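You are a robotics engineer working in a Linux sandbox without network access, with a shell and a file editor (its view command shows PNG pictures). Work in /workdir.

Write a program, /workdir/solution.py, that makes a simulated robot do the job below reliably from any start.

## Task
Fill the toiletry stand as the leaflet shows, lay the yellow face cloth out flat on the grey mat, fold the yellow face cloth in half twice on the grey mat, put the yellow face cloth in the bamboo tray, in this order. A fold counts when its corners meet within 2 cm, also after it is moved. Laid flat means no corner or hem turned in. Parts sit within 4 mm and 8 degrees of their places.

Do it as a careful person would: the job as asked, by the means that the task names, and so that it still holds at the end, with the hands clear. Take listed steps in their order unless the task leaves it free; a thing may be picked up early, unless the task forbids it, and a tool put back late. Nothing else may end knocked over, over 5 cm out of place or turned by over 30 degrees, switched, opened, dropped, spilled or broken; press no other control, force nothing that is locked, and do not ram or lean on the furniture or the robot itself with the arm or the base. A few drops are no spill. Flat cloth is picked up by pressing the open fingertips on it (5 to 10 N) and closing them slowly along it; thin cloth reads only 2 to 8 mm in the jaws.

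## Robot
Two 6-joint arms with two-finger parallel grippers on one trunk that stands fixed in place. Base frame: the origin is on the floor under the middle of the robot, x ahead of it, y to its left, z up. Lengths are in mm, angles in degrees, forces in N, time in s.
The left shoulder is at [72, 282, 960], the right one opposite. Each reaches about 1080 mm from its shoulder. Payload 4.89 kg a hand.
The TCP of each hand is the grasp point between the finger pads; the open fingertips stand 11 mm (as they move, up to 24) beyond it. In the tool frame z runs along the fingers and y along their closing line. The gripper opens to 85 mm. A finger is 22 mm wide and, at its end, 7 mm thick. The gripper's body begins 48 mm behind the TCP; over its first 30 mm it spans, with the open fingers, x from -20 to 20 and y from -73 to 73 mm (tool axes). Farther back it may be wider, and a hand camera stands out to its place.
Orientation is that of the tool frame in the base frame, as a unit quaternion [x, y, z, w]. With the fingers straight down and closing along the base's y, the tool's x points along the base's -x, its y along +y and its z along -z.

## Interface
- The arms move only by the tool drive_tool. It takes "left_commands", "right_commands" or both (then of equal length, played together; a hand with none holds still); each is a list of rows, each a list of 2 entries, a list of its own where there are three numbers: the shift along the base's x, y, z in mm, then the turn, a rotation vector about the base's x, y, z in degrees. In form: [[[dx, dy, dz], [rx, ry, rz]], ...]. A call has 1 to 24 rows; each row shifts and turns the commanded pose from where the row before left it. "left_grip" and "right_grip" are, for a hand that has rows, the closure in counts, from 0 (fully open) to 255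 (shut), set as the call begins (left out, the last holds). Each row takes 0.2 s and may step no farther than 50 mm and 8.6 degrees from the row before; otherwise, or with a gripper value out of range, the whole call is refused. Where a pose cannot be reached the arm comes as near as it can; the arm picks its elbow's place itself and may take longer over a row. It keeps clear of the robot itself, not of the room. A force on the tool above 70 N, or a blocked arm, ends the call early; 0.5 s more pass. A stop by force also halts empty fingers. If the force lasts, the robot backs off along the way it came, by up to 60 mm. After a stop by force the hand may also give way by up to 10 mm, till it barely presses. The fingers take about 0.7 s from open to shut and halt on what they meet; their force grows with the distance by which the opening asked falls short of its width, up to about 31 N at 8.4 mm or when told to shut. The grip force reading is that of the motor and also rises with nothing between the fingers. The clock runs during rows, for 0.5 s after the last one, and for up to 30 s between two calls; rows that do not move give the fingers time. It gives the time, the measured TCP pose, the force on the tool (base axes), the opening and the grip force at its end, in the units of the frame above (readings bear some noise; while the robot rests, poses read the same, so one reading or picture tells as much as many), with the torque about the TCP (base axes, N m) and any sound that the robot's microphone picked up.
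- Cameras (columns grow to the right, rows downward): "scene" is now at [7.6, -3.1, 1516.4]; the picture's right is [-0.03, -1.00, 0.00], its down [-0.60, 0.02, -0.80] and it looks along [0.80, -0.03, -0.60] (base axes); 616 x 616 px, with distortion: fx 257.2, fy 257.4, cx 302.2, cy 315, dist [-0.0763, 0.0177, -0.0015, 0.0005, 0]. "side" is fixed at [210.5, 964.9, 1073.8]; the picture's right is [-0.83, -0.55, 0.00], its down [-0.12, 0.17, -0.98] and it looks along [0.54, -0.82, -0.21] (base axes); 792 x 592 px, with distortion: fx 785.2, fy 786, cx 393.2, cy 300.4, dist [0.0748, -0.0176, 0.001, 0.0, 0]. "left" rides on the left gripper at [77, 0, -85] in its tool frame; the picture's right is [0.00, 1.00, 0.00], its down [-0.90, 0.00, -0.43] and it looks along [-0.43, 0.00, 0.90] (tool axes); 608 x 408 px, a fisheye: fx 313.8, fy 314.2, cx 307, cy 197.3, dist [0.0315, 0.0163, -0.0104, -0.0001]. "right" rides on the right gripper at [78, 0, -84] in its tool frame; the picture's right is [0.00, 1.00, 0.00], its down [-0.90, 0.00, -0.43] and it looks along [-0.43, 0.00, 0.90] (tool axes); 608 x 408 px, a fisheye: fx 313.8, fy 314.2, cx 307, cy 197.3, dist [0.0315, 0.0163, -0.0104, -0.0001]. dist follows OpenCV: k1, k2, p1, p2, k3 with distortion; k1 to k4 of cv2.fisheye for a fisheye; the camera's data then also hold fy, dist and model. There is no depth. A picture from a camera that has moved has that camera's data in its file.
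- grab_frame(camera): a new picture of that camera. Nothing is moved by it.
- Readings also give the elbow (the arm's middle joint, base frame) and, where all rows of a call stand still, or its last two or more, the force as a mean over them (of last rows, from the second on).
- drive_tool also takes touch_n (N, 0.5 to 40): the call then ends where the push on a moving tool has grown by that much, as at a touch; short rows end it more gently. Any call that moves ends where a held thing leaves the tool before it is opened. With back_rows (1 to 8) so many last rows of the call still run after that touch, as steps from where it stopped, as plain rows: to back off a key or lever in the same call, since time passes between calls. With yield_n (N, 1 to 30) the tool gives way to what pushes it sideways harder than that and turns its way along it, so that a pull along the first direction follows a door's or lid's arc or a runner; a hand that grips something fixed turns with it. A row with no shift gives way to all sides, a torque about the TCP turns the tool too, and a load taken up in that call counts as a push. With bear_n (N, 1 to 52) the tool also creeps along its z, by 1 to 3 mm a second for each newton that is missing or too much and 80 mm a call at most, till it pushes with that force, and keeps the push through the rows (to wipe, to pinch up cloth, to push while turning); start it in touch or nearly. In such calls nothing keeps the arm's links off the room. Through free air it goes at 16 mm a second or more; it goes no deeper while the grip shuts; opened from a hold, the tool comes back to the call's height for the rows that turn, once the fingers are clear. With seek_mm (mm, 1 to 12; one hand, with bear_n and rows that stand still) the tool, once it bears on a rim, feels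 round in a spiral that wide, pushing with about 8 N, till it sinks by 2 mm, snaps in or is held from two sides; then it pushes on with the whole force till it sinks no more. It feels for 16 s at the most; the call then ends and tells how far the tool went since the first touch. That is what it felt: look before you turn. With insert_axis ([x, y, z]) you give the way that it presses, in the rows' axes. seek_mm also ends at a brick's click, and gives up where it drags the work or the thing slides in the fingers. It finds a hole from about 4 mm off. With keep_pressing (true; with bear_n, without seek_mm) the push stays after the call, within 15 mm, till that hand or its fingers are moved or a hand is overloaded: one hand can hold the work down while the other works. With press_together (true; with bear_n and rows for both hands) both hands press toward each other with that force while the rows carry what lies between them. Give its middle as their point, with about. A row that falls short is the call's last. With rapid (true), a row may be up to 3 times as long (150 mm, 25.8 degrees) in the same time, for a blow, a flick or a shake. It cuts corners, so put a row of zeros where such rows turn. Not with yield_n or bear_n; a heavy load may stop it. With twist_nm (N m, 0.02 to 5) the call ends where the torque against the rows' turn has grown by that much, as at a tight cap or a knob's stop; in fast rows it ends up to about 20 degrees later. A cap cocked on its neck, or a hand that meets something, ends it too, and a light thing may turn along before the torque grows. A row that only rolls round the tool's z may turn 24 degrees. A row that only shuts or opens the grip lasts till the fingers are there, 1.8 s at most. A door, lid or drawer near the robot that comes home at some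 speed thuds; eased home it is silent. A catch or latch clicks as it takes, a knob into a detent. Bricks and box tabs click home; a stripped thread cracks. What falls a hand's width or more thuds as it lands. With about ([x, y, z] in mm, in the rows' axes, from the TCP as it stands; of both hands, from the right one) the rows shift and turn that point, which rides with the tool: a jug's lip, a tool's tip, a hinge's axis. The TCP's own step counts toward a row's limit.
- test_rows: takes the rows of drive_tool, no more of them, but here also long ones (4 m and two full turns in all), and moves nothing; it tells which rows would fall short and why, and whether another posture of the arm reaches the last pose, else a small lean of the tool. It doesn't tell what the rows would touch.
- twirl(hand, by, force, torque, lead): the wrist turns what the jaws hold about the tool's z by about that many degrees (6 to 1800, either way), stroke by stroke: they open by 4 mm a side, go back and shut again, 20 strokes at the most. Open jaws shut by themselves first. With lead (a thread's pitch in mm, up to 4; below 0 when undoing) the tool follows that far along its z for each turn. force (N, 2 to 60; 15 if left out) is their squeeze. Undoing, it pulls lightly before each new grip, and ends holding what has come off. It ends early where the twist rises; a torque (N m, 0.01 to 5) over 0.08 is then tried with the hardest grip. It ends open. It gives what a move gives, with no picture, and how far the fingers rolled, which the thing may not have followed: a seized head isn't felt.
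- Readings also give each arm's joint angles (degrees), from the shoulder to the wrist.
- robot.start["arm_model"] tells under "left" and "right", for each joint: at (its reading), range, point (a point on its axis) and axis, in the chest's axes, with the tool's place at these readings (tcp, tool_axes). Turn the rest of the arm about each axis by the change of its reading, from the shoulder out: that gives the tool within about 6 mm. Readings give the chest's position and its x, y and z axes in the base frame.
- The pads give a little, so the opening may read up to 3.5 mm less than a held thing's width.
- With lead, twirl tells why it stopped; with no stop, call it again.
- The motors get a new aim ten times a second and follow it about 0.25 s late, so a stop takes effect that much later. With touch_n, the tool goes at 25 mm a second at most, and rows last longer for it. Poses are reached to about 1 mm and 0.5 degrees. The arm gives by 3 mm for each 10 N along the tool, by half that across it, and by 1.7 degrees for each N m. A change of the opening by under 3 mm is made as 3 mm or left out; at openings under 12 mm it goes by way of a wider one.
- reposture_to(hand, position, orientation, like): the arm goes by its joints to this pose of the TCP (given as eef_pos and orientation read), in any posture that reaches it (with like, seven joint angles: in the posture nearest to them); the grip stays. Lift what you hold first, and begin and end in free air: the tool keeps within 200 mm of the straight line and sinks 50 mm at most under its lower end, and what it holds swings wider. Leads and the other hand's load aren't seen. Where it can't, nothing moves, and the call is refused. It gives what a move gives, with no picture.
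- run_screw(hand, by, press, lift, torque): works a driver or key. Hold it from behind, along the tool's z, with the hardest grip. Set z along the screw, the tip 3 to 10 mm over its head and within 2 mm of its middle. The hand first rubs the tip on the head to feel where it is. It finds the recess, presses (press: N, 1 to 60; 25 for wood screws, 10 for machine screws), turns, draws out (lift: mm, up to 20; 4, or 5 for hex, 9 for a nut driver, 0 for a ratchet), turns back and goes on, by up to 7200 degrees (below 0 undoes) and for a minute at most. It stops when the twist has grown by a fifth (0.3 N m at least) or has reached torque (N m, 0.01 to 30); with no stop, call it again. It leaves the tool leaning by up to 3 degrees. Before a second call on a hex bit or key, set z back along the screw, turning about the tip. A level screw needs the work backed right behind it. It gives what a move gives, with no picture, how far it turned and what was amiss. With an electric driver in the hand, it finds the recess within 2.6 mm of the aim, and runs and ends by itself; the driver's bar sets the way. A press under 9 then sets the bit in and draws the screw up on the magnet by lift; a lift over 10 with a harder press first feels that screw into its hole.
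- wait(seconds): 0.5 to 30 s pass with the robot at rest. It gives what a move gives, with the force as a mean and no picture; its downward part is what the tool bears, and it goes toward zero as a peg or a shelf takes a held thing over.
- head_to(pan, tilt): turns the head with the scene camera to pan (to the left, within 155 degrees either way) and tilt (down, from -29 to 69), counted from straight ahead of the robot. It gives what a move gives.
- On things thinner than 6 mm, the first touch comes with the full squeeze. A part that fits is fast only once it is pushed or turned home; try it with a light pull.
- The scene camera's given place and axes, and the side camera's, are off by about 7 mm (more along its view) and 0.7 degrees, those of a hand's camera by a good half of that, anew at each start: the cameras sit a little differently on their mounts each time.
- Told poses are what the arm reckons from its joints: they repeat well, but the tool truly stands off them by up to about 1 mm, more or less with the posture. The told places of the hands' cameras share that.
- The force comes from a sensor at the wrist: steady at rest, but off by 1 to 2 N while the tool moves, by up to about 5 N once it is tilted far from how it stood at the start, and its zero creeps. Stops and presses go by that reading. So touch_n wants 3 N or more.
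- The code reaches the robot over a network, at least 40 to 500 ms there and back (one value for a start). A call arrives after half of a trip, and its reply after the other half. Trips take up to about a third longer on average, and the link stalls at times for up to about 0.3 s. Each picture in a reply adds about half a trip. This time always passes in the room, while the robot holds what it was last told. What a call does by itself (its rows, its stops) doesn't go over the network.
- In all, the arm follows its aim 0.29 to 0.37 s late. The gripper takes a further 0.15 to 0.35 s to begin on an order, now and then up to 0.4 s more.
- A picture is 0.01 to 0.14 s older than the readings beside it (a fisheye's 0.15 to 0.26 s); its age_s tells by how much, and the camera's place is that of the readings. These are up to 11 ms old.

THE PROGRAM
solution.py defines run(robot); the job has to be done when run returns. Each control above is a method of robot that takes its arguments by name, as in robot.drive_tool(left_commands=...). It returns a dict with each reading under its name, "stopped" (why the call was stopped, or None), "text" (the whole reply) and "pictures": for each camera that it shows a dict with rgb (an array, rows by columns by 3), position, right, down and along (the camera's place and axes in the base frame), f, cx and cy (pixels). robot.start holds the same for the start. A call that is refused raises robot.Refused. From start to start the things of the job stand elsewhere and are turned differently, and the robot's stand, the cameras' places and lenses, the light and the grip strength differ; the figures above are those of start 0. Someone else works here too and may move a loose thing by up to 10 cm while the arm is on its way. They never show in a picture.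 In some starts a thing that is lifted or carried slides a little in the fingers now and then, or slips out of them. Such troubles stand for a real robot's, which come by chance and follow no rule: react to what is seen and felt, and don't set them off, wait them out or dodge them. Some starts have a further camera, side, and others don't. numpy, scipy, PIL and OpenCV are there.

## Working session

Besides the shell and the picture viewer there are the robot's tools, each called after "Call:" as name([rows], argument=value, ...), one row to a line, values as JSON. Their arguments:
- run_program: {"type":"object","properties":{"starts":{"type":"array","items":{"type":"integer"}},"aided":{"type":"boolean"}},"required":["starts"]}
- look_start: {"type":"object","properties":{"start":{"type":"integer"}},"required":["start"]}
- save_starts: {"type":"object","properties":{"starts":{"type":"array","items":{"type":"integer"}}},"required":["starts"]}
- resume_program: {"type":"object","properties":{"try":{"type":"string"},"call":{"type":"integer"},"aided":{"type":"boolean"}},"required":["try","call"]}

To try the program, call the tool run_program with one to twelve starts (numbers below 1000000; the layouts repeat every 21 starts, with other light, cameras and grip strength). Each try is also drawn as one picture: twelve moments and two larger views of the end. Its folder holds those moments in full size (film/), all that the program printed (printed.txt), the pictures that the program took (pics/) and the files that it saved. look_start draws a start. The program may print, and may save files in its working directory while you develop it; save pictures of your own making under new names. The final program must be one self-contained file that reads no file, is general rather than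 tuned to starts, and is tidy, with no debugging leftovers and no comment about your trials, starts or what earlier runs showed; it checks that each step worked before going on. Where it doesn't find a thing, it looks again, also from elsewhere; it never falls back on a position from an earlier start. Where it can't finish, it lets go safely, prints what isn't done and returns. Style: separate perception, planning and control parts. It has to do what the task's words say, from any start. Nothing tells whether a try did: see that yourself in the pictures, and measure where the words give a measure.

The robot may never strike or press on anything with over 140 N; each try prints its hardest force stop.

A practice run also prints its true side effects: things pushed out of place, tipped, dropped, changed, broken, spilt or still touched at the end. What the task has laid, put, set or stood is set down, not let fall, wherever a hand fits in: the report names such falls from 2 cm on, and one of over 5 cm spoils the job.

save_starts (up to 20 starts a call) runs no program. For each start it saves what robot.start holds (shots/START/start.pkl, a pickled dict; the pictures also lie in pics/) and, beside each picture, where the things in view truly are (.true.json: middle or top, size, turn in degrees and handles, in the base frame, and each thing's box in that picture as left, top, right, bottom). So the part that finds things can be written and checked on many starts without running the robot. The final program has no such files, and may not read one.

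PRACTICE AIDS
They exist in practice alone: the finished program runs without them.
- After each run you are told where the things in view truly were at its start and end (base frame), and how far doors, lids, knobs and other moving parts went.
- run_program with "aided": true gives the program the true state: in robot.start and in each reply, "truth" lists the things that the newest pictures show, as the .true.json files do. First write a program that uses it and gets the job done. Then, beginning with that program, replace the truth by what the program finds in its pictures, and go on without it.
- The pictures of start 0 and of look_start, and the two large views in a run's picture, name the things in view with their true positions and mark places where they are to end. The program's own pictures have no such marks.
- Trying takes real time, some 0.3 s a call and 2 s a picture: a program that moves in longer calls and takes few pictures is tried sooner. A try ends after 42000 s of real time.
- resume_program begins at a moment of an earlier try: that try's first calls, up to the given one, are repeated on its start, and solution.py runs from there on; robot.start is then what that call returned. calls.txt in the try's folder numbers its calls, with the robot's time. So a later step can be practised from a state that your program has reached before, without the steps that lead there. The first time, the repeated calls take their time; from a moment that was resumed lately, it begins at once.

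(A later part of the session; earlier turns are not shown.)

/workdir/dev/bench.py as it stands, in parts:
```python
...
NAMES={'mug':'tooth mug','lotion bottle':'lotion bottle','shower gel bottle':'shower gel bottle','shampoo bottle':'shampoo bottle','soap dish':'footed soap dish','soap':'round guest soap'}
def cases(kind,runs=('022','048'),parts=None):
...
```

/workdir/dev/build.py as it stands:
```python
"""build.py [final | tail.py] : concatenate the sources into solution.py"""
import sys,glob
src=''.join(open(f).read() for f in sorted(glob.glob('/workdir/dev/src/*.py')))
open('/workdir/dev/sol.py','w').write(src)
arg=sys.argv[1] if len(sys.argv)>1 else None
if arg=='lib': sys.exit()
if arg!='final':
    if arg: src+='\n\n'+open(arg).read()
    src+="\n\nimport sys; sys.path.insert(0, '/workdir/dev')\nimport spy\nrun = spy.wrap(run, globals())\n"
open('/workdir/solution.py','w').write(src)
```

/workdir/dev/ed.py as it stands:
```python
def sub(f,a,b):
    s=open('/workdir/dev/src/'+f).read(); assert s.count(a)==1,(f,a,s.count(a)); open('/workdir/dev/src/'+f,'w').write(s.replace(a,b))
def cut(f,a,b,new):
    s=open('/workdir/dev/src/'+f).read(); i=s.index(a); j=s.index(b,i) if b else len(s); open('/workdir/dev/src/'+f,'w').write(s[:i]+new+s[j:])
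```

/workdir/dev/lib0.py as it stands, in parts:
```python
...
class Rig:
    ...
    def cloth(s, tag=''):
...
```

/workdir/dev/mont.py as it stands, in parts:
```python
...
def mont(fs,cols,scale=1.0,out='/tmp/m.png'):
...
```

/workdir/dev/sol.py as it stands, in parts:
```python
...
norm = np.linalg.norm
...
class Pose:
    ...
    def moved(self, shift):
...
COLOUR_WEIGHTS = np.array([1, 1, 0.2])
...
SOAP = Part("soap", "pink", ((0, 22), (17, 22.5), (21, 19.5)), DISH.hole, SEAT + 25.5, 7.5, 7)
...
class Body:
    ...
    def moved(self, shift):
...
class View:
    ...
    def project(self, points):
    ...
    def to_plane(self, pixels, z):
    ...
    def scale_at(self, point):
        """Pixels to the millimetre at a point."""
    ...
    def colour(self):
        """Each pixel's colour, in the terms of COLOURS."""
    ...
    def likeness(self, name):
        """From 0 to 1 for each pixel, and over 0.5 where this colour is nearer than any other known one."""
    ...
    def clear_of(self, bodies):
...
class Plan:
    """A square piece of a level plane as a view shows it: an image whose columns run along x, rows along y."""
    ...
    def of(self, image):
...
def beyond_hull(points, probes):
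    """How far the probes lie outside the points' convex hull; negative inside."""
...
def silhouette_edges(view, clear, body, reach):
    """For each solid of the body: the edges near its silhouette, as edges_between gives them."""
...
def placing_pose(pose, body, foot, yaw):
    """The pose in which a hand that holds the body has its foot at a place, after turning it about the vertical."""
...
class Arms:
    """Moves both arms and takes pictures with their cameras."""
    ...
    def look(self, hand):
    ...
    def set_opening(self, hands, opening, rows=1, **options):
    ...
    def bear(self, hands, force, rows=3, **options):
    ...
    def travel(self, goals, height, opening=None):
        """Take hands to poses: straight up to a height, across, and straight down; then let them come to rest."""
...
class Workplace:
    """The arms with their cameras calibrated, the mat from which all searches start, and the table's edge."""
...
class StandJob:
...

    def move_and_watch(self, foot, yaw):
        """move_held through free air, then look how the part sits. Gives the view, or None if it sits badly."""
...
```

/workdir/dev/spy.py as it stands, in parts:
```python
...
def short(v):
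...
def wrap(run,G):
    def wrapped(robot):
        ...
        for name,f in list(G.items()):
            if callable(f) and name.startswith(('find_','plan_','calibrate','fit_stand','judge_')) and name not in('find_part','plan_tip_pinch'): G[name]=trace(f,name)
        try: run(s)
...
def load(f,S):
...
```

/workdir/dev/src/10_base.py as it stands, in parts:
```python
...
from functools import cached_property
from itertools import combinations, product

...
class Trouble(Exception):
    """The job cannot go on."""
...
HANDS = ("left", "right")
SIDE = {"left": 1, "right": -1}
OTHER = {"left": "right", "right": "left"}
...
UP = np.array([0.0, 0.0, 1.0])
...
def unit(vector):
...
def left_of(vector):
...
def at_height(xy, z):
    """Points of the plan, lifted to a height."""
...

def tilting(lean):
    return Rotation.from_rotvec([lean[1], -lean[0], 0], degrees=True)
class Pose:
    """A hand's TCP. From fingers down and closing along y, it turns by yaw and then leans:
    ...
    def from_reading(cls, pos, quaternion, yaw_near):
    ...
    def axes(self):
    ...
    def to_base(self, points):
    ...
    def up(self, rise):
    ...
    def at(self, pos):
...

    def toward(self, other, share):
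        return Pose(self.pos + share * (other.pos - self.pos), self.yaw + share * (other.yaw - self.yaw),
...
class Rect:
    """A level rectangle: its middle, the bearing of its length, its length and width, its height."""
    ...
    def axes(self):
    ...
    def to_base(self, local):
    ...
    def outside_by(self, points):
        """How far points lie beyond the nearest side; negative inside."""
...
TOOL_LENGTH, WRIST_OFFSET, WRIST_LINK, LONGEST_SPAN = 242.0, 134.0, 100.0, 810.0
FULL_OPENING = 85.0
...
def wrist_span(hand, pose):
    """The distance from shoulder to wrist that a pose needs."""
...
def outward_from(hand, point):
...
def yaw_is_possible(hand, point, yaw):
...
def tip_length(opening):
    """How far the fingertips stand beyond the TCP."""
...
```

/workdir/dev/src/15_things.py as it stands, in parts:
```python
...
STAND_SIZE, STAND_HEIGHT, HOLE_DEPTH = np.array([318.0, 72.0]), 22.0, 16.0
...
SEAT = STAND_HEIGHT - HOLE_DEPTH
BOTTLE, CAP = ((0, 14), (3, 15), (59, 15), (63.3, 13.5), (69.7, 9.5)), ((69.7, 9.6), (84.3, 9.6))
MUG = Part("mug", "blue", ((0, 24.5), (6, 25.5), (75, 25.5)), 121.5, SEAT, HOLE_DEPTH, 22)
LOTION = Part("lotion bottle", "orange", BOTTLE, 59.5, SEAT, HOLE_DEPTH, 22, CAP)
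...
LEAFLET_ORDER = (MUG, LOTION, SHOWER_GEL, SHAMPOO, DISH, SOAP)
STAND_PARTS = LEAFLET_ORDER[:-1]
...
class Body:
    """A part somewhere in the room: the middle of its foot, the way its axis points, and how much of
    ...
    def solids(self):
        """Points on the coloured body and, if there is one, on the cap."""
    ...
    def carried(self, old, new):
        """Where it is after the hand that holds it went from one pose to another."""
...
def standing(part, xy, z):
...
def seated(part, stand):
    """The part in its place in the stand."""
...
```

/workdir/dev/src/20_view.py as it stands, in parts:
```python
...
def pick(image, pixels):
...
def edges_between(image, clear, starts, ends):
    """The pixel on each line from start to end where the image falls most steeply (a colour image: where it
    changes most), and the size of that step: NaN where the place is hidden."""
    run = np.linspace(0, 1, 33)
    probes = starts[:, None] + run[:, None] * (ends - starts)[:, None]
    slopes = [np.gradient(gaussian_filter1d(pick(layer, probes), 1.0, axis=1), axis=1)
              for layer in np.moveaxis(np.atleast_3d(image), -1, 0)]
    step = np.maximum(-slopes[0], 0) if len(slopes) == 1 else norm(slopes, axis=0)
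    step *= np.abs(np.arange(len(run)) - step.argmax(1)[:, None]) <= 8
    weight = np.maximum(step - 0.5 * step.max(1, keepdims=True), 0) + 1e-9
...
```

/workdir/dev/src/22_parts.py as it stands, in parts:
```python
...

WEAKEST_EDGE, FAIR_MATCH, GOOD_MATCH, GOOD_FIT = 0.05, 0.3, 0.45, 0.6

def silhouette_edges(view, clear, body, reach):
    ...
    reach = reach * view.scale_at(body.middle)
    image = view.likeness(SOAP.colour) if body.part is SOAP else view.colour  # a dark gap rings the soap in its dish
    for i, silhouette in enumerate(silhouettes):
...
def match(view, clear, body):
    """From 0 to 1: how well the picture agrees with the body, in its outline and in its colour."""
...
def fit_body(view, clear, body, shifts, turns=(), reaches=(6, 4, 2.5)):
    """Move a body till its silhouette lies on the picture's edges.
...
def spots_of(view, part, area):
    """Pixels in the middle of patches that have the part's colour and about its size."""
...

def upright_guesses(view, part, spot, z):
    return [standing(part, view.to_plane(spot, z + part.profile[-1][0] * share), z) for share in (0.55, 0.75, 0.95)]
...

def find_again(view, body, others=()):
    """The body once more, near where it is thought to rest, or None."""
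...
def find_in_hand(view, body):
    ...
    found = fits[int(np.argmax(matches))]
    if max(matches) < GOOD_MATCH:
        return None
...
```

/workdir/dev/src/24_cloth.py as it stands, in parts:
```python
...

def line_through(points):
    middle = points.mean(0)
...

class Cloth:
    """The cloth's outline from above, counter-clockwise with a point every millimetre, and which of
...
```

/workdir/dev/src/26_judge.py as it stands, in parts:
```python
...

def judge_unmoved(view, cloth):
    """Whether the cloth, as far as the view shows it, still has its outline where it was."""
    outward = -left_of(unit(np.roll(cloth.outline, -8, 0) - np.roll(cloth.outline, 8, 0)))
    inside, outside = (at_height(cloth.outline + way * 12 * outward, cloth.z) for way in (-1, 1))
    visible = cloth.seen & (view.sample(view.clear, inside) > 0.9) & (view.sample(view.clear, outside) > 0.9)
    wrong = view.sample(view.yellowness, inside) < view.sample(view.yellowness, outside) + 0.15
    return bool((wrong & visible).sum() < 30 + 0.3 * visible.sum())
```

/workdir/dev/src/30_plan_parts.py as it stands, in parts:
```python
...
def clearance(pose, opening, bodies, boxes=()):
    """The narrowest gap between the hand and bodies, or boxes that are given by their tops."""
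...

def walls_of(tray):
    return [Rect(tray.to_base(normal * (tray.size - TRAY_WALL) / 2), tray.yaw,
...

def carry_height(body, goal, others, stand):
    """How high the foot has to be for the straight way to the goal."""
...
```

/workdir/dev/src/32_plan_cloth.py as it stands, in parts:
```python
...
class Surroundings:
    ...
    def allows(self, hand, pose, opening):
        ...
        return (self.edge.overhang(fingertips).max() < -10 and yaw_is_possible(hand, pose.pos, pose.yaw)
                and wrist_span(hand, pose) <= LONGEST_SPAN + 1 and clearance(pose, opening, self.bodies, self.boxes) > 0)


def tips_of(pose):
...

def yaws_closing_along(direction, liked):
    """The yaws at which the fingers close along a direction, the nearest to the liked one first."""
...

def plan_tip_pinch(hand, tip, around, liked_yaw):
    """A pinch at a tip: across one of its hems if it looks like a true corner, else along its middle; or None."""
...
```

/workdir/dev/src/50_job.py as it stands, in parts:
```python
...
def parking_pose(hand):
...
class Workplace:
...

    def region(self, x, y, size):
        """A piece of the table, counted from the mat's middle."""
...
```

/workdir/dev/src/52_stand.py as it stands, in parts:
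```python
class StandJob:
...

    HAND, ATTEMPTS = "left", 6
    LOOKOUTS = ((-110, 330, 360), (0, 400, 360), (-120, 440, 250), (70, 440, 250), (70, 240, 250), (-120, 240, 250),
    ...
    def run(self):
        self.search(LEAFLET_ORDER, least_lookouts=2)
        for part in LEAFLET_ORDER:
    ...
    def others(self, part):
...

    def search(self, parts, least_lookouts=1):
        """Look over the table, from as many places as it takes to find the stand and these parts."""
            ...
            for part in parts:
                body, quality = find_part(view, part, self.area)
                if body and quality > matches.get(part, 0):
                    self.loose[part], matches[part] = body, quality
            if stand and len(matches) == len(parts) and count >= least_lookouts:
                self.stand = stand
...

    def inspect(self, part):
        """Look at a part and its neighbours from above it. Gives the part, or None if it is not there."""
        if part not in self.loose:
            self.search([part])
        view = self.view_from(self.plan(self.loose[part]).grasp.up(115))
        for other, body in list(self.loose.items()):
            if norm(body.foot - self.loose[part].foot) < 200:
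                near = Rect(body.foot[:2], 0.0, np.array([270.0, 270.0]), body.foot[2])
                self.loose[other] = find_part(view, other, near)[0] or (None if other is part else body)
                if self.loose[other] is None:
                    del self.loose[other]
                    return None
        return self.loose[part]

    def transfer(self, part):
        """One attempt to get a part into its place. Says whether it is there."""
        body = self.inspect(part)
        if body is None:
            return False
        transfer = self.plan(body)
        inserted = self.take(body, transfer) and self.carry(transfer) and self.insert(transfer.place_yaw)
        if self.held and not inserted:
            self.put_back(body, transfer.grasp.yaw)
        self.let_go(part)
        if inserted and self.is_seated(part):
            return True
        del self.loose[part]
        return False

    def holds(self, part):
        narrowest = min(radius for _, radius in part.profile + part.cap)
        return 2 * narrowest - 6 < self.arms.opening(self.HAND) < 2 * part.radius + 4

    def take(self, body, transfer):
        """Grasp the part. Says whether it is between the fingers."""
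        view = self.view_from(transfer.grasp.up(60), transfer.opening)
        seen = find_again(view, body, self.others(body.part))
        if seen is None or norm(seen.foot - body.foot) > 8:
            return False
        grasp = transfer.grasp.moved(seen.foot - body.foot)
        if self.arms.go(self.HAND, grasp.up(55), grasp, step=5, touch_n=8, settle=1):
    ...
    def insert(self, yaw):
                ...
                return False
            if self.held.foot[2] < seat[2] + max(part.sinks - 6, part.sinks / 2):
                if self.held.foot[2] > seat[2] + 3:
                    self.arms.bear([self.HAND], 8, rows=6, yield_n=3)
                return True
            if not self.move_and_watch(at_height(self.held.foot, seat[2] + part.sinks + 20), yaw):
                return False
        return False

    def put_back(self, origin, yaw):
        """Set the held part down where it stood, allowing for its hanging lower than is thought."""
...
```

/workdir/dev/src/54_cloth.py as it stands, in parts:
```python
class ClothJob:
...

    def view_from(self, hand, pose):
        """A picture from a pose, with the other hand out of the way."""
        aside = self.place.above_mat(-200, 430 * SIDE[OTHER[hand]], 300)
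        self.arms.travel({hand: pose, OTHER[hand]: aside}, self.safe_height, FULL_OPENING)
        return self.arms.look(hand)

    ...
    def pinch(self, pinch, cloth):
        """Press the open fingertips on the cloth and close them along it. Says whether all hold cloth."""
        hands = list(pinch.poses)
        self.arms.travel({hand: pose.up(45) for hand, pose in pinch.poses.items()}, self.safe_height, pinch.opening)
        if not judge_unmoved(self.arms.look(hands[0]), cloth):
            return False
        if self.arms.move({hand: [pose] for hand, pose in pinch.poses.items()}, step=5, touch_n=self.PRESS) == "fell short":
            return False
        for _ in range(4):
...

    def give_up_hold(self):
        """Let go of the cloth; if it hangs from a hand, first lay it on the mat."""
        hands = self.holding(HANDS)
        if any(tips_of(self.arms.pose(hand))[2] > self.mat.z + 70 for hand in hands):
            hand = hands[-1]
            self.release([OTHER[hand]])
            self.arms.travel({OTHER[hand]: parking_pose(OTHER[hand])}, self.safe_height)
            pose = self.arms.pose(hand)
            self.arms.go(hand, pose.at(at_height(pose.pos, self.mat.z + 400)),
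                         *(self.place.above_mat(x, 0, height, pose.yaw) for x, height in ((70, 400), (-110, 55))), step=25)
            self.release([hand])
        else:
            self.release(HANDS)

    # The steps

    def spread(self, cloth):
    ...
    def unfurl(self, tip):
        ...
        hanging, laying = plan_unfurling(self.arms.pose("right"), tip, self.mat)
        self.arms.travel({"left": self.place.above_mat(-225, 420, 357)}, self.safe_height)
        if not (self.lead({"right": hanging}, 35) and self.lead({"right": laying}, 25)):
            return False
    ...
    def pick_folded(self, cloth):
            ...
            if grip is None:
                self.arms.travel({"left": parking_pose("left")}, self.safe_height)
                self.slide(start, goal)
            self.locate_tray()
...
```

View /tmp/m.png

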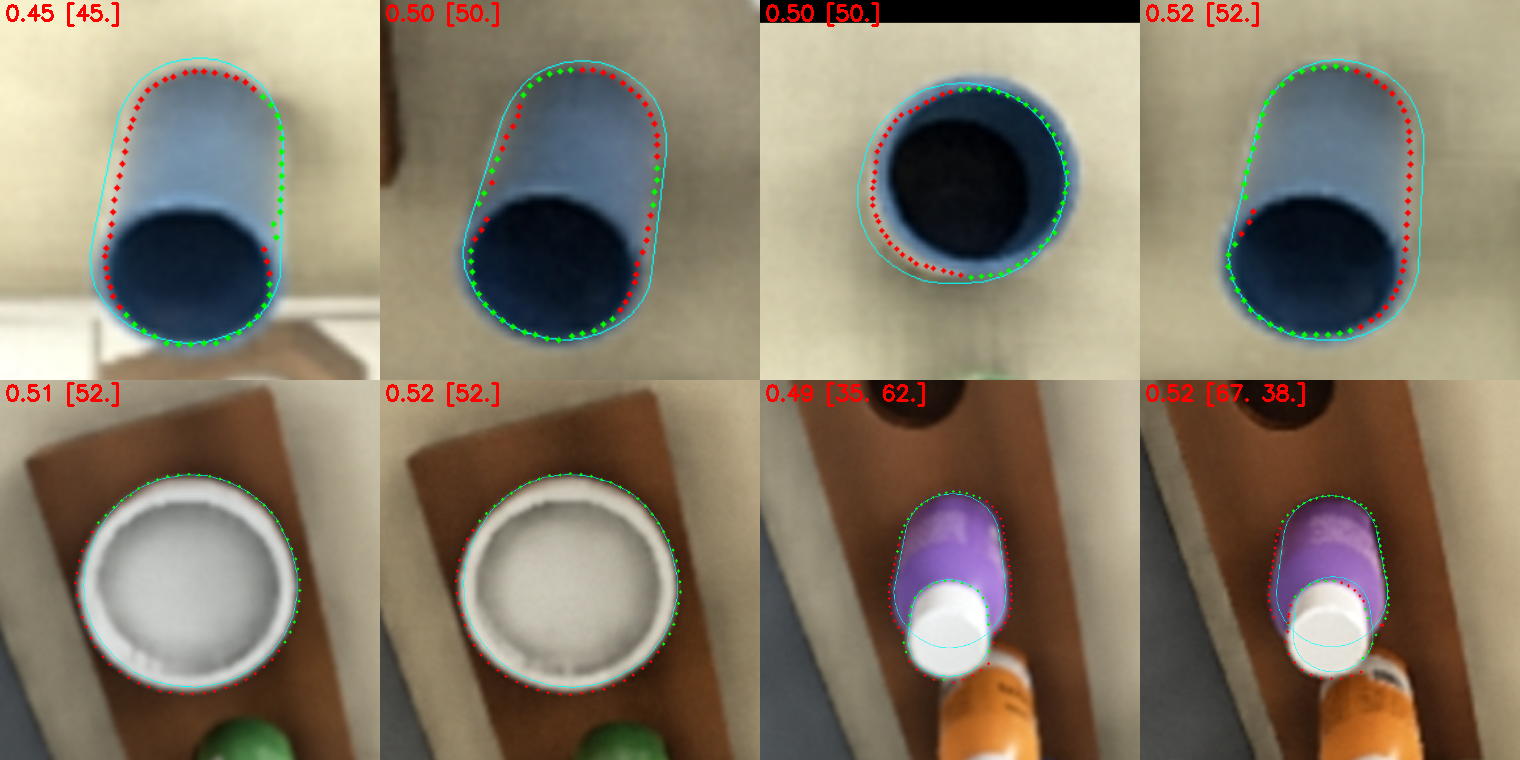

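```bash
cd /workdir/dev; python3 - <<'E'
from ed import *
sub('20_view.py','''    slopes = [np.gradient(gaussian_filter1d(pick(layer, probes), 1.0, axis=1), axis=1)
              for layer in np.moveaxis(np.atleast_3d(image), -1, 0)]
    step = np.maximum(-slopes[0], 0) if len(slopes) == 1 else norm(slopes, axis=0)
''','''    layers = np.array([pick(layer, probes) for layer in np.moveaxis(np.atleast_3d(image), -1, 0)])
    slopes = np.gradient(gaussian_filter1d(layers, 1.0, axis=2), axis=2)
    if len(layers) == 1:
        step = np.maximum(-slopes[0], 0)
    else:
        red, green, blue = slopes / (layers.mean(2, keepdims=True) + 6)
        step = norm(np.dstack([red - green, blue - green, (red + green + blue) / 3]) * COLOUR_WEIGHTS, axis=2)
''')
sub('20_view.py','(a colour image: where it\n    changes most)','(an RGB image: where its\n    colour changes most)')
sub('22_parts.py','if body.part is SOAP else view.colour ','if body.part is SOAP else view.rgb ')
E
python3 build.py lib; python3 t4.py | cut -c1-75; python3 t7.py; python3 t6.py; python3 t3.py | tail -1
```

```text
 take mug 51 med 1.3 >3: 3 none 0 q 0.92 0.97 ['022_start7/v039_t', '022_st
 take lotion b 48 med 1.1 >3: 0 none 0 q 0.81 0.90 []
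 take shower g 45 med 1.0 >3: 0 none 0 q 0.79 0.96 []
 take shampoo  45 med 1.0 >3: 0 none 0 q 0.86 0.93 []
 take soap dis 45 med 1.5 >3: 3 none 0 q 0.94 0.98 ['022_start7/v117_t', '0
 take soap 45 med 1.2 >3: 1 none 0 q 0.77 1.00 ['022_start7/v135_t']
 inspect mug 17 med 1.2 >3: 0 none 0 q 0.92 0.95 []
 inspect lotion b 16 med 1.0 >3: 0 none 0 q 0.73 0.81 []
 inspect shower g 15 med 1.1 >3: 0 none 0 q 0.89 0.96 []
 inspect shampoo  15 med 0.9 >3: 1 none 0 q 0.84 0.91 ['022_start7/v097_i']
 inspect soap dis 15 med 1.5 >3: 1 none 0 q 0.92 0.97 ['022_start7/v115_i']
 inspect soap 16 med 1.0 >3: 1 none 0 q 0.81 1.00 ['022_start7/v133_i']
seated mug 15 [78.1 85.  95.3] wrong height [47.8 51.6]
seated lotion bottle 15 [70.8 75.  82.3] wrong height [65.1 74.8]
seated shower gel bottle 15 [88.  89.3 92.3] wrong height [52.4 55.6]
seated shampoo bottle 14 [83.3 85.  91.1] wrong height [55.5 68.7]
seated soap dish 14 [84.4 85.3 97.7] wrong height [51.5 64.2]
seated soap 14 [45.8 54.6 61.7] wrong height [43.9 56.3]
search mug 33 good 32 [70.3 81.4 93.8] wrong [[64.0, 7.0]]
search lotion bottle 33 good 29 [50.9 64.3 81.6] wrong []
search shower gel bottle 33 good 30 [69.9 80.4 90.6] wrong []
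search shampoo bottle 33 good 31 [59.4 76.  90.6] wrong []
search soap dish 33 good 32 [70.2 77.  97.7] wrong []
search soap 33 good 32 [ 87.5  96.9 100. ] wrong []
mug 41 q [70.1 70.3 78. ] mean [ 0.1  0.4 -0.3] sd [0.7 1.2 1.6] max [3.1 2.6 6.5]
lotion bottle 18 q [65.8 69.  77.7] mean [ 0.4 -0.3  0.5] sd [0.5 1.1 1.1] max [1.3 2.2 2.2]
shower gel bottle 28 q [73.8 74.6 79.4] mean [ 0.4 -0.1  0.5] sd [0.4 0.9 0.9] max [1.2 2.4 2.4]
shampoo bottle 16 q [66.  70.  81.8] mean [ 0.3 -0.2  0.4] sd [0.6 1.2 0.9] max [1.5 2.6 1.8]
soap dish 26 q [58.  75.8 95.3] mean [ 1.4 -0.4 -0.6] sd [0.8 0.8 1.4] max [3.3 2.5 5.5]
soap 24 q [92.1 92.2 97.4] mean [ 0.7 -0.  -0.6] sd [0.8 1.1 1.1] max [3.2 2.1 2.5]
[14.2 60.7 60.7 64.  68.7 70.   9.5  9.1 84.6] 449.5714745847327 [ 0.4 -0.2] [0.9 0.9]
```

```bash
cd /workdir/dev; cat > t3.py <<'E'
from bench import *
from scipy.optimize import least_squares
def go(parts,model,x0):
    C=list(cases('take',parts=parts))+list(cases('inspect',parts=parts))+list(cases('move_and_watch',parts=parts))[::4]
    C=[c for c in C if '022_start7' not in c[0].file and c[0].opening>15]
    x0=np.array(x0,float); x=x0.copy(); off=np.zeros((len(C),2))
    for reach in (2.5,2,2):
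        E=[]
        for (v,b,o),d in zip(C,off):
            m=replace(b,part=model(b.part,x)).moved([*d,0]); E.append([p[s>0.05] for p,s in S.silhouette_edges(v,v.clear_of(o),m,reach)])
        def res1(i,x,d):
            v,b,o=C[i]; m=replace(b,part=model(b.part,x)).moved([*d,0])
            return np.concatenate([S.beyond_hull(v.project(s),p)/v.scale_at(m.middle) for s,p in zip(m.solids,E[i])]+[d*2])
        for it in range(2):
            off=np.array([least_squares(lambda d:res1(i,x,d),off[i],loss='cauchy',f_scale=.5).x for i in range(len(C))])
            r=least_squares(lambda x:np.concatenate([res1(i,x,off[i]) for i in range(len(C))]+[(x-x0)*1]),x,loss='cauchy',f_scale=.5,max_nfev=8); x=r.x
    print(len(C),x,r.cost,off.mean(0),off.std(0))
go((S.MUG,),lambda p,x:replace(p,profile=((0,x[0]),(6,x[1]),(x[2],x[3]))),[24.5,25.5,75,25.5])
go((S.DISH,),lambda p,x:replace(p,profile=((0,x[0]),(20,21.5),(x[1],x[2]),(x[3],x[4]))),[21,20,29,33,29])
E
python3 t3.py
```

```text
49 [25.  25.2 75.5 25.3] 91.37346151031639 [0.2 0.3] [0.8 0.9]
38 [21.3 19.7 28.6 32.5 29.2] 62.958690151466485 [ 0.9 -0.2] [0.7 0.7]
```

```bash
cd /workdir/dev; python3 - <<'E'
from ed import *
sub('15_things.py','((0, 24.5), (6, 25.5), (75, 25.5))','((0, 25), (6, 25.3), (75.3, 25.3))')
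sub('15_things.py','((69.7, 9.6), (84.3, 9.6))','((69.7, 9.5), (84.5, 9.4))')
sub('10_base.py','''    def toward(self, other, share):''','''    def turned(self, turn):
        return Pose.from_reading(self.pos, (turn * self.rotation).as_quat(), self.yaw)

    def toward(self, other, share):''')
sub('22_parts.py','WEAKEST_EDGE, FAIR_MATCH, GOOD_MATCH, GOOD_FIT = 0.05, 0.3, 0.45, 0.6','''WEAKEST_EDGE, GOOD_FIT = 0.05, 0.6
FAIR_MATCH, GOOD_MATCH, SURE_MATCH = 0.3, 0.55, 0.78''')
cut('22_parts.py','def upright_guesses','def find_again','''def guesses_at(view, part, spot, z):
    """The part on a level surface behind a pixel: upright, then on its side along the patch of its colour."""
    body_height = part.profile[-1][0]
    for share in (0.75, 0.55, 0.95):
        yield standing(part, view.to_plane(spot, z + body_height * share), z)
    plan = Plan(view, view.to_plane(spot, z + part.radius), body_height, z + part.radius)
    patch = plan.points[plan.of(view.likeness(part.colour) * view.clear) > 0.5]
    if part.height > 2 * part.radius and len(patch) > 10:
        middle, direction = line_through(patch)
        for axis in at_height([direction, -direction], 0):
            yield Body(part, at_height(middle, z + part.radius) - axis * body_height / 2, axis)


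def guesses_on(view, part, spot, stand):
    """The part in a hole of the stand or on top of it, if the pixel shows a place there."""
    for hole in STAND_PARTS if part is not SOAP else [SOAP]:
        body = seated(part, stand).moved(at_height((hole.hole - part.hole) * stand.axes[0], 0))
        if norm(view.project(body.middle) - spot) < 30 * view.scale_at(body.middle):
            yield body
    yield from (body for body in guesses_at(view, part, spot, stand.z) if stand.outside_by(body.middle) < 5)


def fit_resting(view, clear, body):
    """fit_body, by the motions that leave the body resting on a level surface."""
    return fit_body(view, clear, body, 10 * np.eye(3)[:2], 20 * UP if body.tilt > 45 else ())


def find_part(view, part, area, stand=None):
    """The part within an area, or None, and how well it matches. It may stand, lie or lean."""
    best, best_match = None, 0.0
    for spot in spots_of(view, part, area):
        for guess in chain(guesses_at(view, part, spot, area.z), guesses_on(view, part, spot, stand) if stand else ()):
            body = fit_resting(view, view.clear, guess)
            quality = match(view, view.clear, body)
            if quality > best_match:
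                best, best_match = body, quality
        if best_match > SURE_MATCH:
            return best, best_match
    if best:
        leaning = fit_body(view, view.clear, best, 10 * np.eye(3), 20 * np.eye(3), reaches=(9, 6, 4, 2.5))
        quality = match(view, view.clear, leaning)
        if quality > best_match + 0.12 and leaning.axis @ best.axis < np.cos(np.radians(10)):
            best, best_match = leaning, quality
    return (best if best_match > GOOD_MATCH else None), best_match


''')
sub('22_parts.py','    if max(matches) < GOOD_MATCH:','    if max(matches) < GOOD_MATCH - 0.05:')
sub('10_base.py','import combinations, product','import chain, combinations, product')
# line helpers go to geometry
s=open('src/24_cloth.py').read(); i=s.index('def line_through'); j=s.index('class Cloth'); H=s[i:j]; open('src/24_cloth.py','w').write(s[:i]+s[j:])
sub('10_base.py','def tilting(lean):',H+'def tilting(lean):')
s=open('src/32_plan_cloth.py').read(); i=s.index('def yaws_closing_along'); j=s.index('def plan_tip_pinch'); H=s[i:j]; open('src/32_plan_cloth.py','w').write(s[:i]+s[j:])
sub('30_plan_parts.py','def walls_of(tray):',H+'def walls_of(tray):')
sub('30_plan_parts.py','def carry_height(','''def fallen_grasps(hand, body, opening, table_z):
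    """Poses within reach that take a lying or leaning part across its middle, and how awkward they are."""
    toward_top, tips = unit(body.axis[:2]), tip_length(2 * body.part.radius)
    for yaw, lean, roll in product(yaws_closing_along(left_of(toward_top), 0), range(-30, 51, 10), (0, -12, 12, -22, 22)):
        pose = Pose(body.middle, yaw, -lean * toward_top).turned(Rotation.from_rotvec(roll * body.axis, degrees=True))
        pose = pose.moved((10 - tips) * pose.axes[:, 2])
        lowest = pose.to_base(list(product((-11, 11), (-opening / 2 - 5, opening / 2 + 5), [tips])))[:, 2].min()
        pose = pose.up(max(0, table_z + 1 - lowest))
        if yaw_is_possible(hand, pose.pos, pose.yaw) and wrist_span(hand, pose.up(60)) < LONGEST_SPAN:
            yield pose, 0.4 * abs(roll) + 0.1 * abs(lean)


def plan_righting(hand, body, spot, others, stand):
    """How to take a part that is not upright and to set it down at a free spot: upright if the hand can turn it
    so far, else on its side with its foot away from the robot. Gives the grasp, the opening and the last pose."""
    opening, options = min(FULL_OPENING, 2 * body.part.radius + 22), []
    table = Rect(spot[:2], 0.0, np.array([2000.0, 2000.0]), stand.z - STAND_HEIGHT - 4)
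    hinge, outward = at_height(-left_of(unit(body.axis[:2])), 0), outward_from(hand, spot)
    for grasp, awkwardness in fallen_grasps(hand, body, opening, stand.z - STAND_HEIGHT):
        merit = min(clearance(grasp, opening, others, [stand, table]), 4) * 3 - awkwardness
        for tilt, turn in product((0, 90), range(-180, 180, 30)):
            pose = grasp.turned(Rotation.from_rotvec(turn * UP, degrees=True)
                                * Rotation.from_rotvec((body.tilt - tilt) * hinge, degrees=True))
            held = body.carried(grasp, pose)
            pose = pose.moved(spot - at_height(held.middle, held.solids[0][:, 2].min()))
            if (norm(pose.lean) < 62 and yaw_is_possible(hand, spot, pose.yaw)
                    and wrist_span(hand, pose.up(150)) < LONGEST_SPAN and clearance(pose, opening, others, [stand, table]) > 2):
                worth = -40 - 10 * held.axis[:2] @ outward if tilt else (pose.lean @ outward - 2 * norm(pose.lean)) / 10
                options.append((merit + worth - abs(turn) / 60, grasp, pose))
    if not options:
        raise Trouble(f"the {body.part.name} has fallen where the hand cannot take it")
    _, grasp, pose = max(options, key=lambda option: option[0])
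    return grasp, opening, pose


def carry_height(''')
sub('52_stand.py','body, quality = find_part(view, part, self.area)','body, quality = find_part(view, part, self.area, stand)')
sub('52_stand.py','if stand and len(matches) == len(parts) and count >= least_lookouts:','if stand and len(matches) == len(parts) and count >= 2:')
sub('52_stand.py','def search(self, parts, least_lookouts=1):','def search(self, parts):')
sub('52_stand.py','self.search(LEAFLET_ORDER, least_lookouts=2)','self.search(LEAFLET_ORDER)')
cut('52_stand.py','    def inspect(self','        transfer = self.plan(body)','''    def inspect(self, part):
        """Look at a part and its neighbours from above it. Gives the part, or None if it is not there."""
        if part not in self.loose:
            self.search([part])
        place = self.loose[part].middle
        view = self.view_from(self.plan(standing(part, place, self.place.table_z)).grasp.up(115))
        for other, body in list(self.loose.items()):
            if norm(body.middle - place) < 200:
                near = Rect(body.middle[:2], 0.0, np.array([270.0, 270.0]), self.place.level_at(body.middle))
                seen, quality = find_part(view, other, near, self.stand)
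                if seen and (other is part or quality > SURE_MATCH):
                    self.loose[other] = seen
                elif other is part:
                    del self.loose[part]
                    return None
        return self.loose[part]

    def stand_up(self, body):
        """Take a part that lies or leans, and set it down on the mat, upright if the hand can turn it so far."""
        spot = self.place.above_mat(-50, 40, 0).pos
        grasp, opening, goal = plan_righting(self.HAND, body, spot, self.others(body.part), self.stand)
        self.arms.travel({self.HAND: grasp.up(60)}, self.safe_height, opening)
        self.arms.go(self.HAND, grasp, step=5, touch_n=6, settle=1)
        self.arms.set_opening([self.HAND], 0)
        if self.holds(body.part) and not self.arms.travel({self.HAND: goal.up(35)}, self.safe_height + 20):
            self.arms.go(self.HAND, goal.up(-15), step=3, touch_n=4)
            self.loose[body.part] = body.carried(grasp, goal)
        self.let_go(body.part)

    def transfer(self, part):
        """One attempt to get a part into its place. Says whether it is there."""
        body = self.inspect(part)
        if body is None:
            return False
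        if body.tilt > 8:
            self.stand_up(body)
            return False
        if norm(body.foot - seated(part, self.stand).foot) < 3:
            return True
''')
sub('52_stand.py','HAND, ATTEMPTS = "left", 6','HAND, ATTEMPTS = "left", 10')
sub('52_stand.py','''            if self.held.foot[2] < seat[2] + max(part.sinks - 6, part.sinks / 2):
                if self.held.foot[2] > seat[2] + 3:
                    self.arms.bear([self.HAND], 8, rows=6, yield_n=3)
                return True
''','''            if self.held.foot[2] > seat[2] + 3:
                before = self.arms.pose(self.HAND)
                self.arms.bear([self.HAND], 10, rows=8, yield_n=2)
                self.held = self.held.carried(before, self.arms.pose(self.HAND))
            if self.held.foot[2] < seat[2] + part.sinks / 2:
                self.move_held(at_height(self.held.foot, seat[2] - 8), yaw, step=2.5, touch_n=4)
                return True
''')
sub('50_job.py','''    def region(self''','''    def level_at(self, point):
        """The height of the mat or the table under a point."""
        return self.mat.z if self.mat.outside_by(point) < 0 else self.table_z

    def region(self''')
# ---- cloth fixes
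sub('32_plan_cloth.py','''wrist_span(hand, pose) <= LONGEST_SPAN + 1 and clearance(pose, opening, self.bodies, self.boxes) > 0)''',
'''wrist_span(hand, pose) <= LONGEST_SPAN + 1
                and all(clearance(pose, share * opening, self.bodies, self.boxes) > 0 for share in (1, 0.5, 0)))''')
sub('26_judge.py','''def judge_unmoved(view, cloth):
    """Whether the cloth, as far as the view shows it, still has its outline where it was."""''','''def judge_unmoved(view, cloth):
    """Whether the cloth under the hand still has its outline where it was."""''')
sub('26_judge.py','''    visible = cloth.seen & (view''','''    near = norm(cloth.outline - view.hand_pose.pos[:2], axis=1) < 90
    visible = near & cloth.seen & (view''')
sub('26_judge.py','< 30 + 0.3 * visible.sum()','< 20 + 0.5 * visible.sum()')
sub('54_cloth.py','''        hands = list(pinch.poses)
        self.arms.travel({hand: pose.up(45) for hand, pose in pinch.poses.items()}, self.safe_height, pinch.opening)
        if not judge_unmoved(self.arms.look(hands[0]), cloth):
            return False
''','''        hands = list(pinch.poses)
        self.stand_aside([hand for hand in HANDS if hand not in hands + self.holding(HANDS)])
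        stopped = self.arms.travel({hand: pose.up(45) for hand, pose in pinch.poses.items()}, self.safe_height, pinch.opening)
        if stopped or not judge_unmoved(self.arms.look(hands[0]), cloth):
            return False
''')
sub('54_cloth.py','''    def view_from(self, hand, pose):
        """A picture from a pose, with the other hand out of the way."""
        aside = self.place.above_mat(-200, 430 * SIDE[OTHER[hand]], 300)
        self.arms.travel({hand: pose, OTHER[hand]: aside}, self.safe_height, FULL_OPENING)
''','''    def aside(self, hand):
        return self.place.above_mat(-200, 430 * SIDE[hand], 300)

    def stand_aside(self, hands):
        for hand in hands:
            if norm(self.arms.pose(hand).pos - self.aside(hand).pos) > 20:
                self.arms.travel({hand: self.aside(hand)}, self.safe_height)

    def view_from(self, hand, pose):
        """A picture from a pose, with the other hand out of the way."""
        self.arms.travel({hand: pose, OTHER[hand]: self.aside(OTHER[hand])}, self.safe_height, FULL_OPENING)
''')
sub('54_cloth.py','''        self.arms.travel({"left": self.place.above_mat(-225, 420, 357)}, self.safe_height)
''','')
sub('54_cloth.py','''                self.arms.travel({"left": parking_pose("left")}, self.safe_height)
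''','''                self.stand_aside(["left"])
''')
cut('54_cloth.py','    def give_up_hold','    # The steps','''    def give_up_hold(self):
        """Let go of the cloth; if it hangs from a hand or is held beside the mat, first lay it on the mat."""
        hands = self.holding(HANDS)
        places = [tips_of(self.arms.pose(hand)) for hand in hands]
        if any(place[2] > self.mat.z + 70 or self.mat.outside_by(place) > 0 for place in places):
            hand = hands[-1]
            self.release([OTHER[hand]])
            self.stand_aside([OTHER[hand]])
            pose = self.arms.pose(hand)
            way = [self.place.above_mat(x, SIDE[hand] * y, height, pose.yaw) for x, y, height in ((50, -40, 400), (-100, 100, 55))]
            self.arms.go(hand, pose.at(at_height(pose.pos, self.mat.z + 400)), *way, step=25)
            self.release([hand])
        else:
            self.release(HANDS)

''')
E
python3 build.py lib; python3 t4.py | cut -c1-75 | grep inspect;  python3 t7.py | grep search; cat > t9.py <<'E'
from bench import *
from t1 import show
from mont import mont
import time
ims=[]
for run,part,lo in (('048_start23',S.LOTION,177),('048_start38',S.SHAMPOO,99)):
  for f in [f for f in sorted(glob.glob(f'/workdir/runs/{run}/v*.pkl')) if int(f.split('/v')[-1][:3])>lo][:4]:
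    v=spy.load(f,S); m=v.known['grey mat']['top']; area=S.Rect(np.array(m[:2])+[45,320],0.,np.array([540.,1000]),740.)
    t=v.known['toiletry stand']; st=S.Rect(np.array(t['centre'][:2]),t['yaw']+90,S.STAND_SIZE,762.)
    t0=time.time(); b,q=S.find_part(v,part,area,st); T=v.known[NAMES[part.name]]
    print(f[18:],'%.2f %.1fs'%(q,time.time()-t0),b and (b.middle,b.axis),T['centre'],T['tilt'])
    ims.append(show(v,[(b,(0,0,255))] if b else []))
    if b and b.tilt>8: last=b
  t0=time.time(); r=S.plan_righting('left',last,np.array([m[0]-50,m[1]+40,743.]),[],st); print(spy.short(r),last.carried(r[0],r[2]).axis,time.time()-t0)
mont(ims,4,.33)
E
python3 t9.py
```

```text
 inspect mug 17 med 1.2 >3: 0 none 0 q 0.94 0.95 []
 inspect lotion b 16 med 1.0 >3: 0 none 0 q 0.75 0.82 []
 inspect shower g 15 med 1.1 >3: 0 none 0 q 0.89 0.96 []
 inspect shampoo  15 med 0.9 >3: 1 none 0 q 0.85 0.91 ['022_start7/v097_i']
 inspect soap dis 15 med 1.5 >3: 1 none 0 q 0.92 0.97 ['022_start7/v115_i']
 inspect soap 16 med 1.0 >3: 1 none 0 q 0.81 1.00 ['022_start7/v133_i']
search mug 33 good 31 [78.1 85.9 94.6] wrong [[100.0, 17.0], [68.0, 6.0]]
search lotion bottle 33 good 26 [60.4 74.2 83.8] wrong [[85.0, 17.0], [94.0, 14.0]]
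search shower gel bottle 33 good 29 [69.9 77.1 90.6] wrong []
search shampoo bottle 33 good 31 [59.4 76.  90.6] wrong [[65.0, 54.0]]
search soap dish 33 good 32 [70.2 77.  97.7] wrong []
search soap 33 good 32 [ 87.5  96.9 100. ] wrong []
start23/v179_search.pkl 0.59 0.5s (array([857.4, 229.7, 777. ]), array([ 0.5, -0.9,  0. ])) [859.0, 225.0, 776.0] 90
start23/v181_inspect.pkl 0.75 0.7s (array([858.8, 226.9, 777. ]), array([ 0.5, -0.9,  0. ])) [859.0, 225.0, 776.0] 90
start23/v183_search.pkl 0.63 0.5s (array([857.2, 229.5, 777. ]), array([ 0.4, -0.9,  0. ])) [859.0, 225.0, 776.0] 90
start23/v185_inspect.pkl 0.67 0.5s (array([858.8, 227.4, 777. ]), array([ 0.5, -0.9,  0. ])) [859.0, 225.0, 776.0] 90
(Pose([859.7 220.2 788.4] y-60 l[-4. 32.]), 52, Pose([727.6  49.1 792. ] y-51 l[ 38. -47.])) [ 0. -0.  1.] 0.3599827289581299
start38/v102_search.pkl 0.75 0.3s (array([985.7, 506.3, 755. ]), array([ 1., -0.,  0.])) [985.0, 507.0, 755.0] 90
start38/v104_search.pkl 0.81 0.1s (array([985.1, 506. , 755. ]), array([ 1., -0.,  0.])) [985.0, 507.0, 755.0] 90
start38/v106_search.pkl 0.71 0.2s (array([985., 506., 755.]), array([ 1., -0.,  0.])) [985.0, 507.0, 755.0] 90
start38/v108_search.pkl 0.89 0.1s (array([985.5, 505.8, 755. ]), array([ 1., -0.,  0.])) [985.0, 507.0, 755.0] 90
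(Pose([983.1 505.8 768.3] y-1 l[10. -0.]), 52, Pose([736.1 138.  771.2] y119 l[-5.  9.])) [-0.5  0.9 -0. ] 0.11146855354309082
```

View /tmp/m.png

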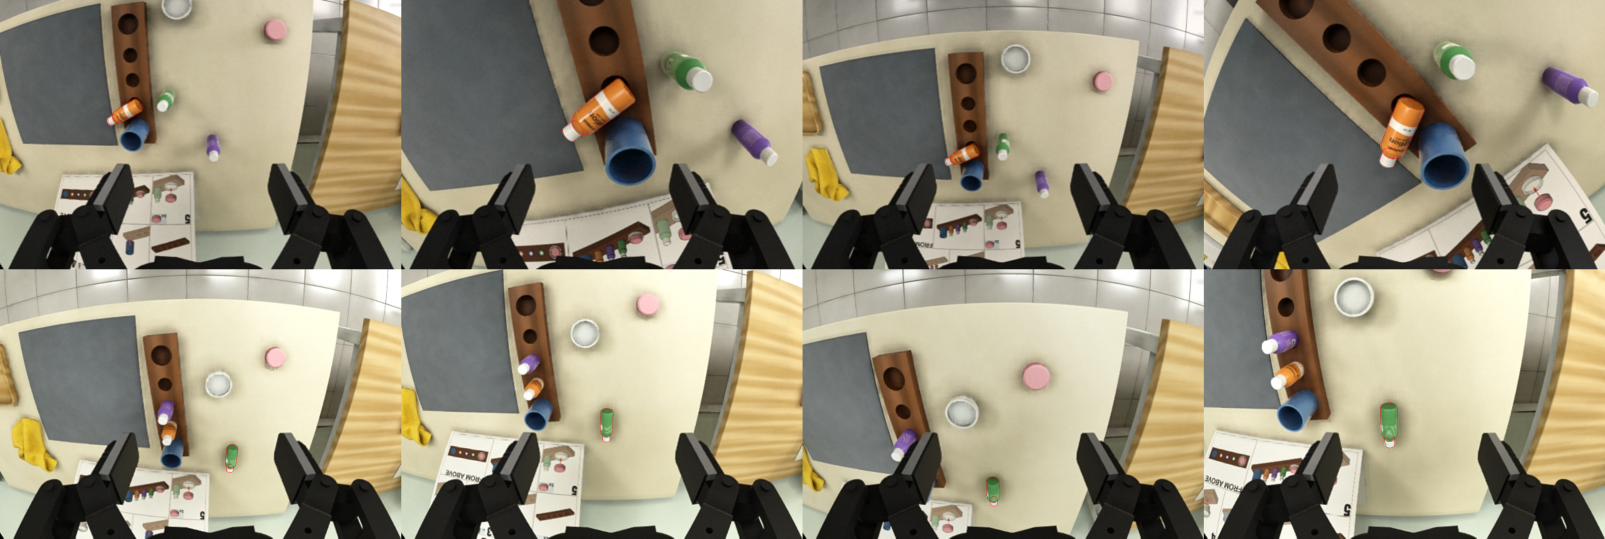

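```bash
cd /workdir/dev; python3 - <<'E'
from ed import *
cut('22_parts.py','def find_part','def find_again','''def find_part(view, part, area, stand=None):
    """The part within an area, or None, and how well it matches. It may lie or lean, but more likely stands."""
    def rated(body):
        return body, match(view, view.clear, body) - 0.1 * (body.tilt > UPRIGHT)

    found = [(None, 0.0)]
    for spot in spots_of(view, part, area):
        guesses = chain(guesses_at(view, part, spot, area.z), guesses_on(view, part, spot, stand) if stand else ())
        found += [rated(fit_resting(view, view.clear, guess)) for guess in guesses]
        if max(quality for _, quality in found) > SURE_MATCH:
            break
    body, quality = max(found, key=lambda option: option[1])
    if body and quality < SURE_MATCH:
        leaning, better = rated(fit_body(view, view.clear, body, 10 * np.eye(3), 20 * np.eye(3), reaches=(9, 6, 4, 2.5)))
        if better > quality + 0.1 and leaning.axis @ body.axis < np.cos(np.radians(UPRIGHT)):
            body, quality = leaning, better
    return (body if quality > GOOD_MATCH else None), quality


''')
sub('22_parts.py','0.3, 0.55, 0.78','0.3, 0.5, 0.75')
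sub('22_parts.py','GOOD_MATCH - 0.05:','GOOD_MATCH:')
sub('22_parts.py','WEAKEST_EDGE, GOOD_FIT = 0.05, 0.6','UPRIGHT = 8.0   # the most that an upright part seems to lean\nWEAKEST_EDGE, GOOD_FIT = 0.05, 0.6')
sub('52_stand.py','body.tilt > 8:','body.tilt > UPRIGHT:')
E
cat > tail_drop.py <<'E'
_carry=StandJob.carry; DONE=set()
def carry(self,transfer):
    part=self.held.part; rng=np.random.default_rng(int(abs(self.held.foot[0]*100)))
    if part in DONE or rng.random()<0.45: DONE.add(part); return _carry(self,transfer)
    DONE.add(part); goal=seated(part,self.stand); h=carry_height(self.held,goal,self.others(part),self.stand)
    self.move_held(at_height(self.held.foot,h),transfer.grasp.yaw,step=22)
    s=rng.uniform(0,1); p=self.arms.pose('left'); to=placing_pose(p,self.held,at_height(goal.foot,h),transfer.place_yaw); a=p.toward(to,s*.7); b=p.toward(to,s*.7+.3)
    a.lean=a.lean+rng.normal(0,7,2); a=Pose(a.pos,a.yaw,a.lean)
    self.arms.go('left',a,step=22); self.arms.go('left',Pose(b.pos,b.yaw,a.lean),step=norm(b.pos-a.pos)/3.9,opening=2*part.radius+10,settle=4); self.held=None
    print('DROPPED',part.name); return False
StandJob.carry=carry
def run(robot):
    StandJob(Workplace(Arms(robot))).run(); print('Done')
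E
sed -i "s/and name not in('find_part','plan_tip_pinch')/and name not in('find_part','plan_tip_pinch','plan_transfer','plan_first_tip')/" spy.py
python3 build.py tail_drop.py; python3 t7.py | grep search
```

```text
search mug 33 good 31 [78.1 85.9 94.6] wrong [[90.0, 17.0], [68.0, 6.0]]
search lotion bottle 33 good 27 [60.4 71.6 83. ] wrong [[84.0, 14.0]]
search shower gel bottle 33 good 29 [69.9 77.1 90.6] wrong []
search shampoo bottle 33 good 31 [59.4 76.  90.6] wrong [[54.0, 34.0]]
search soap dish 33 good 32 [70.2 77.  97.7] wrong []
search soap 33 good 32 [ 87.5  96.9 100. ] wrong []
```

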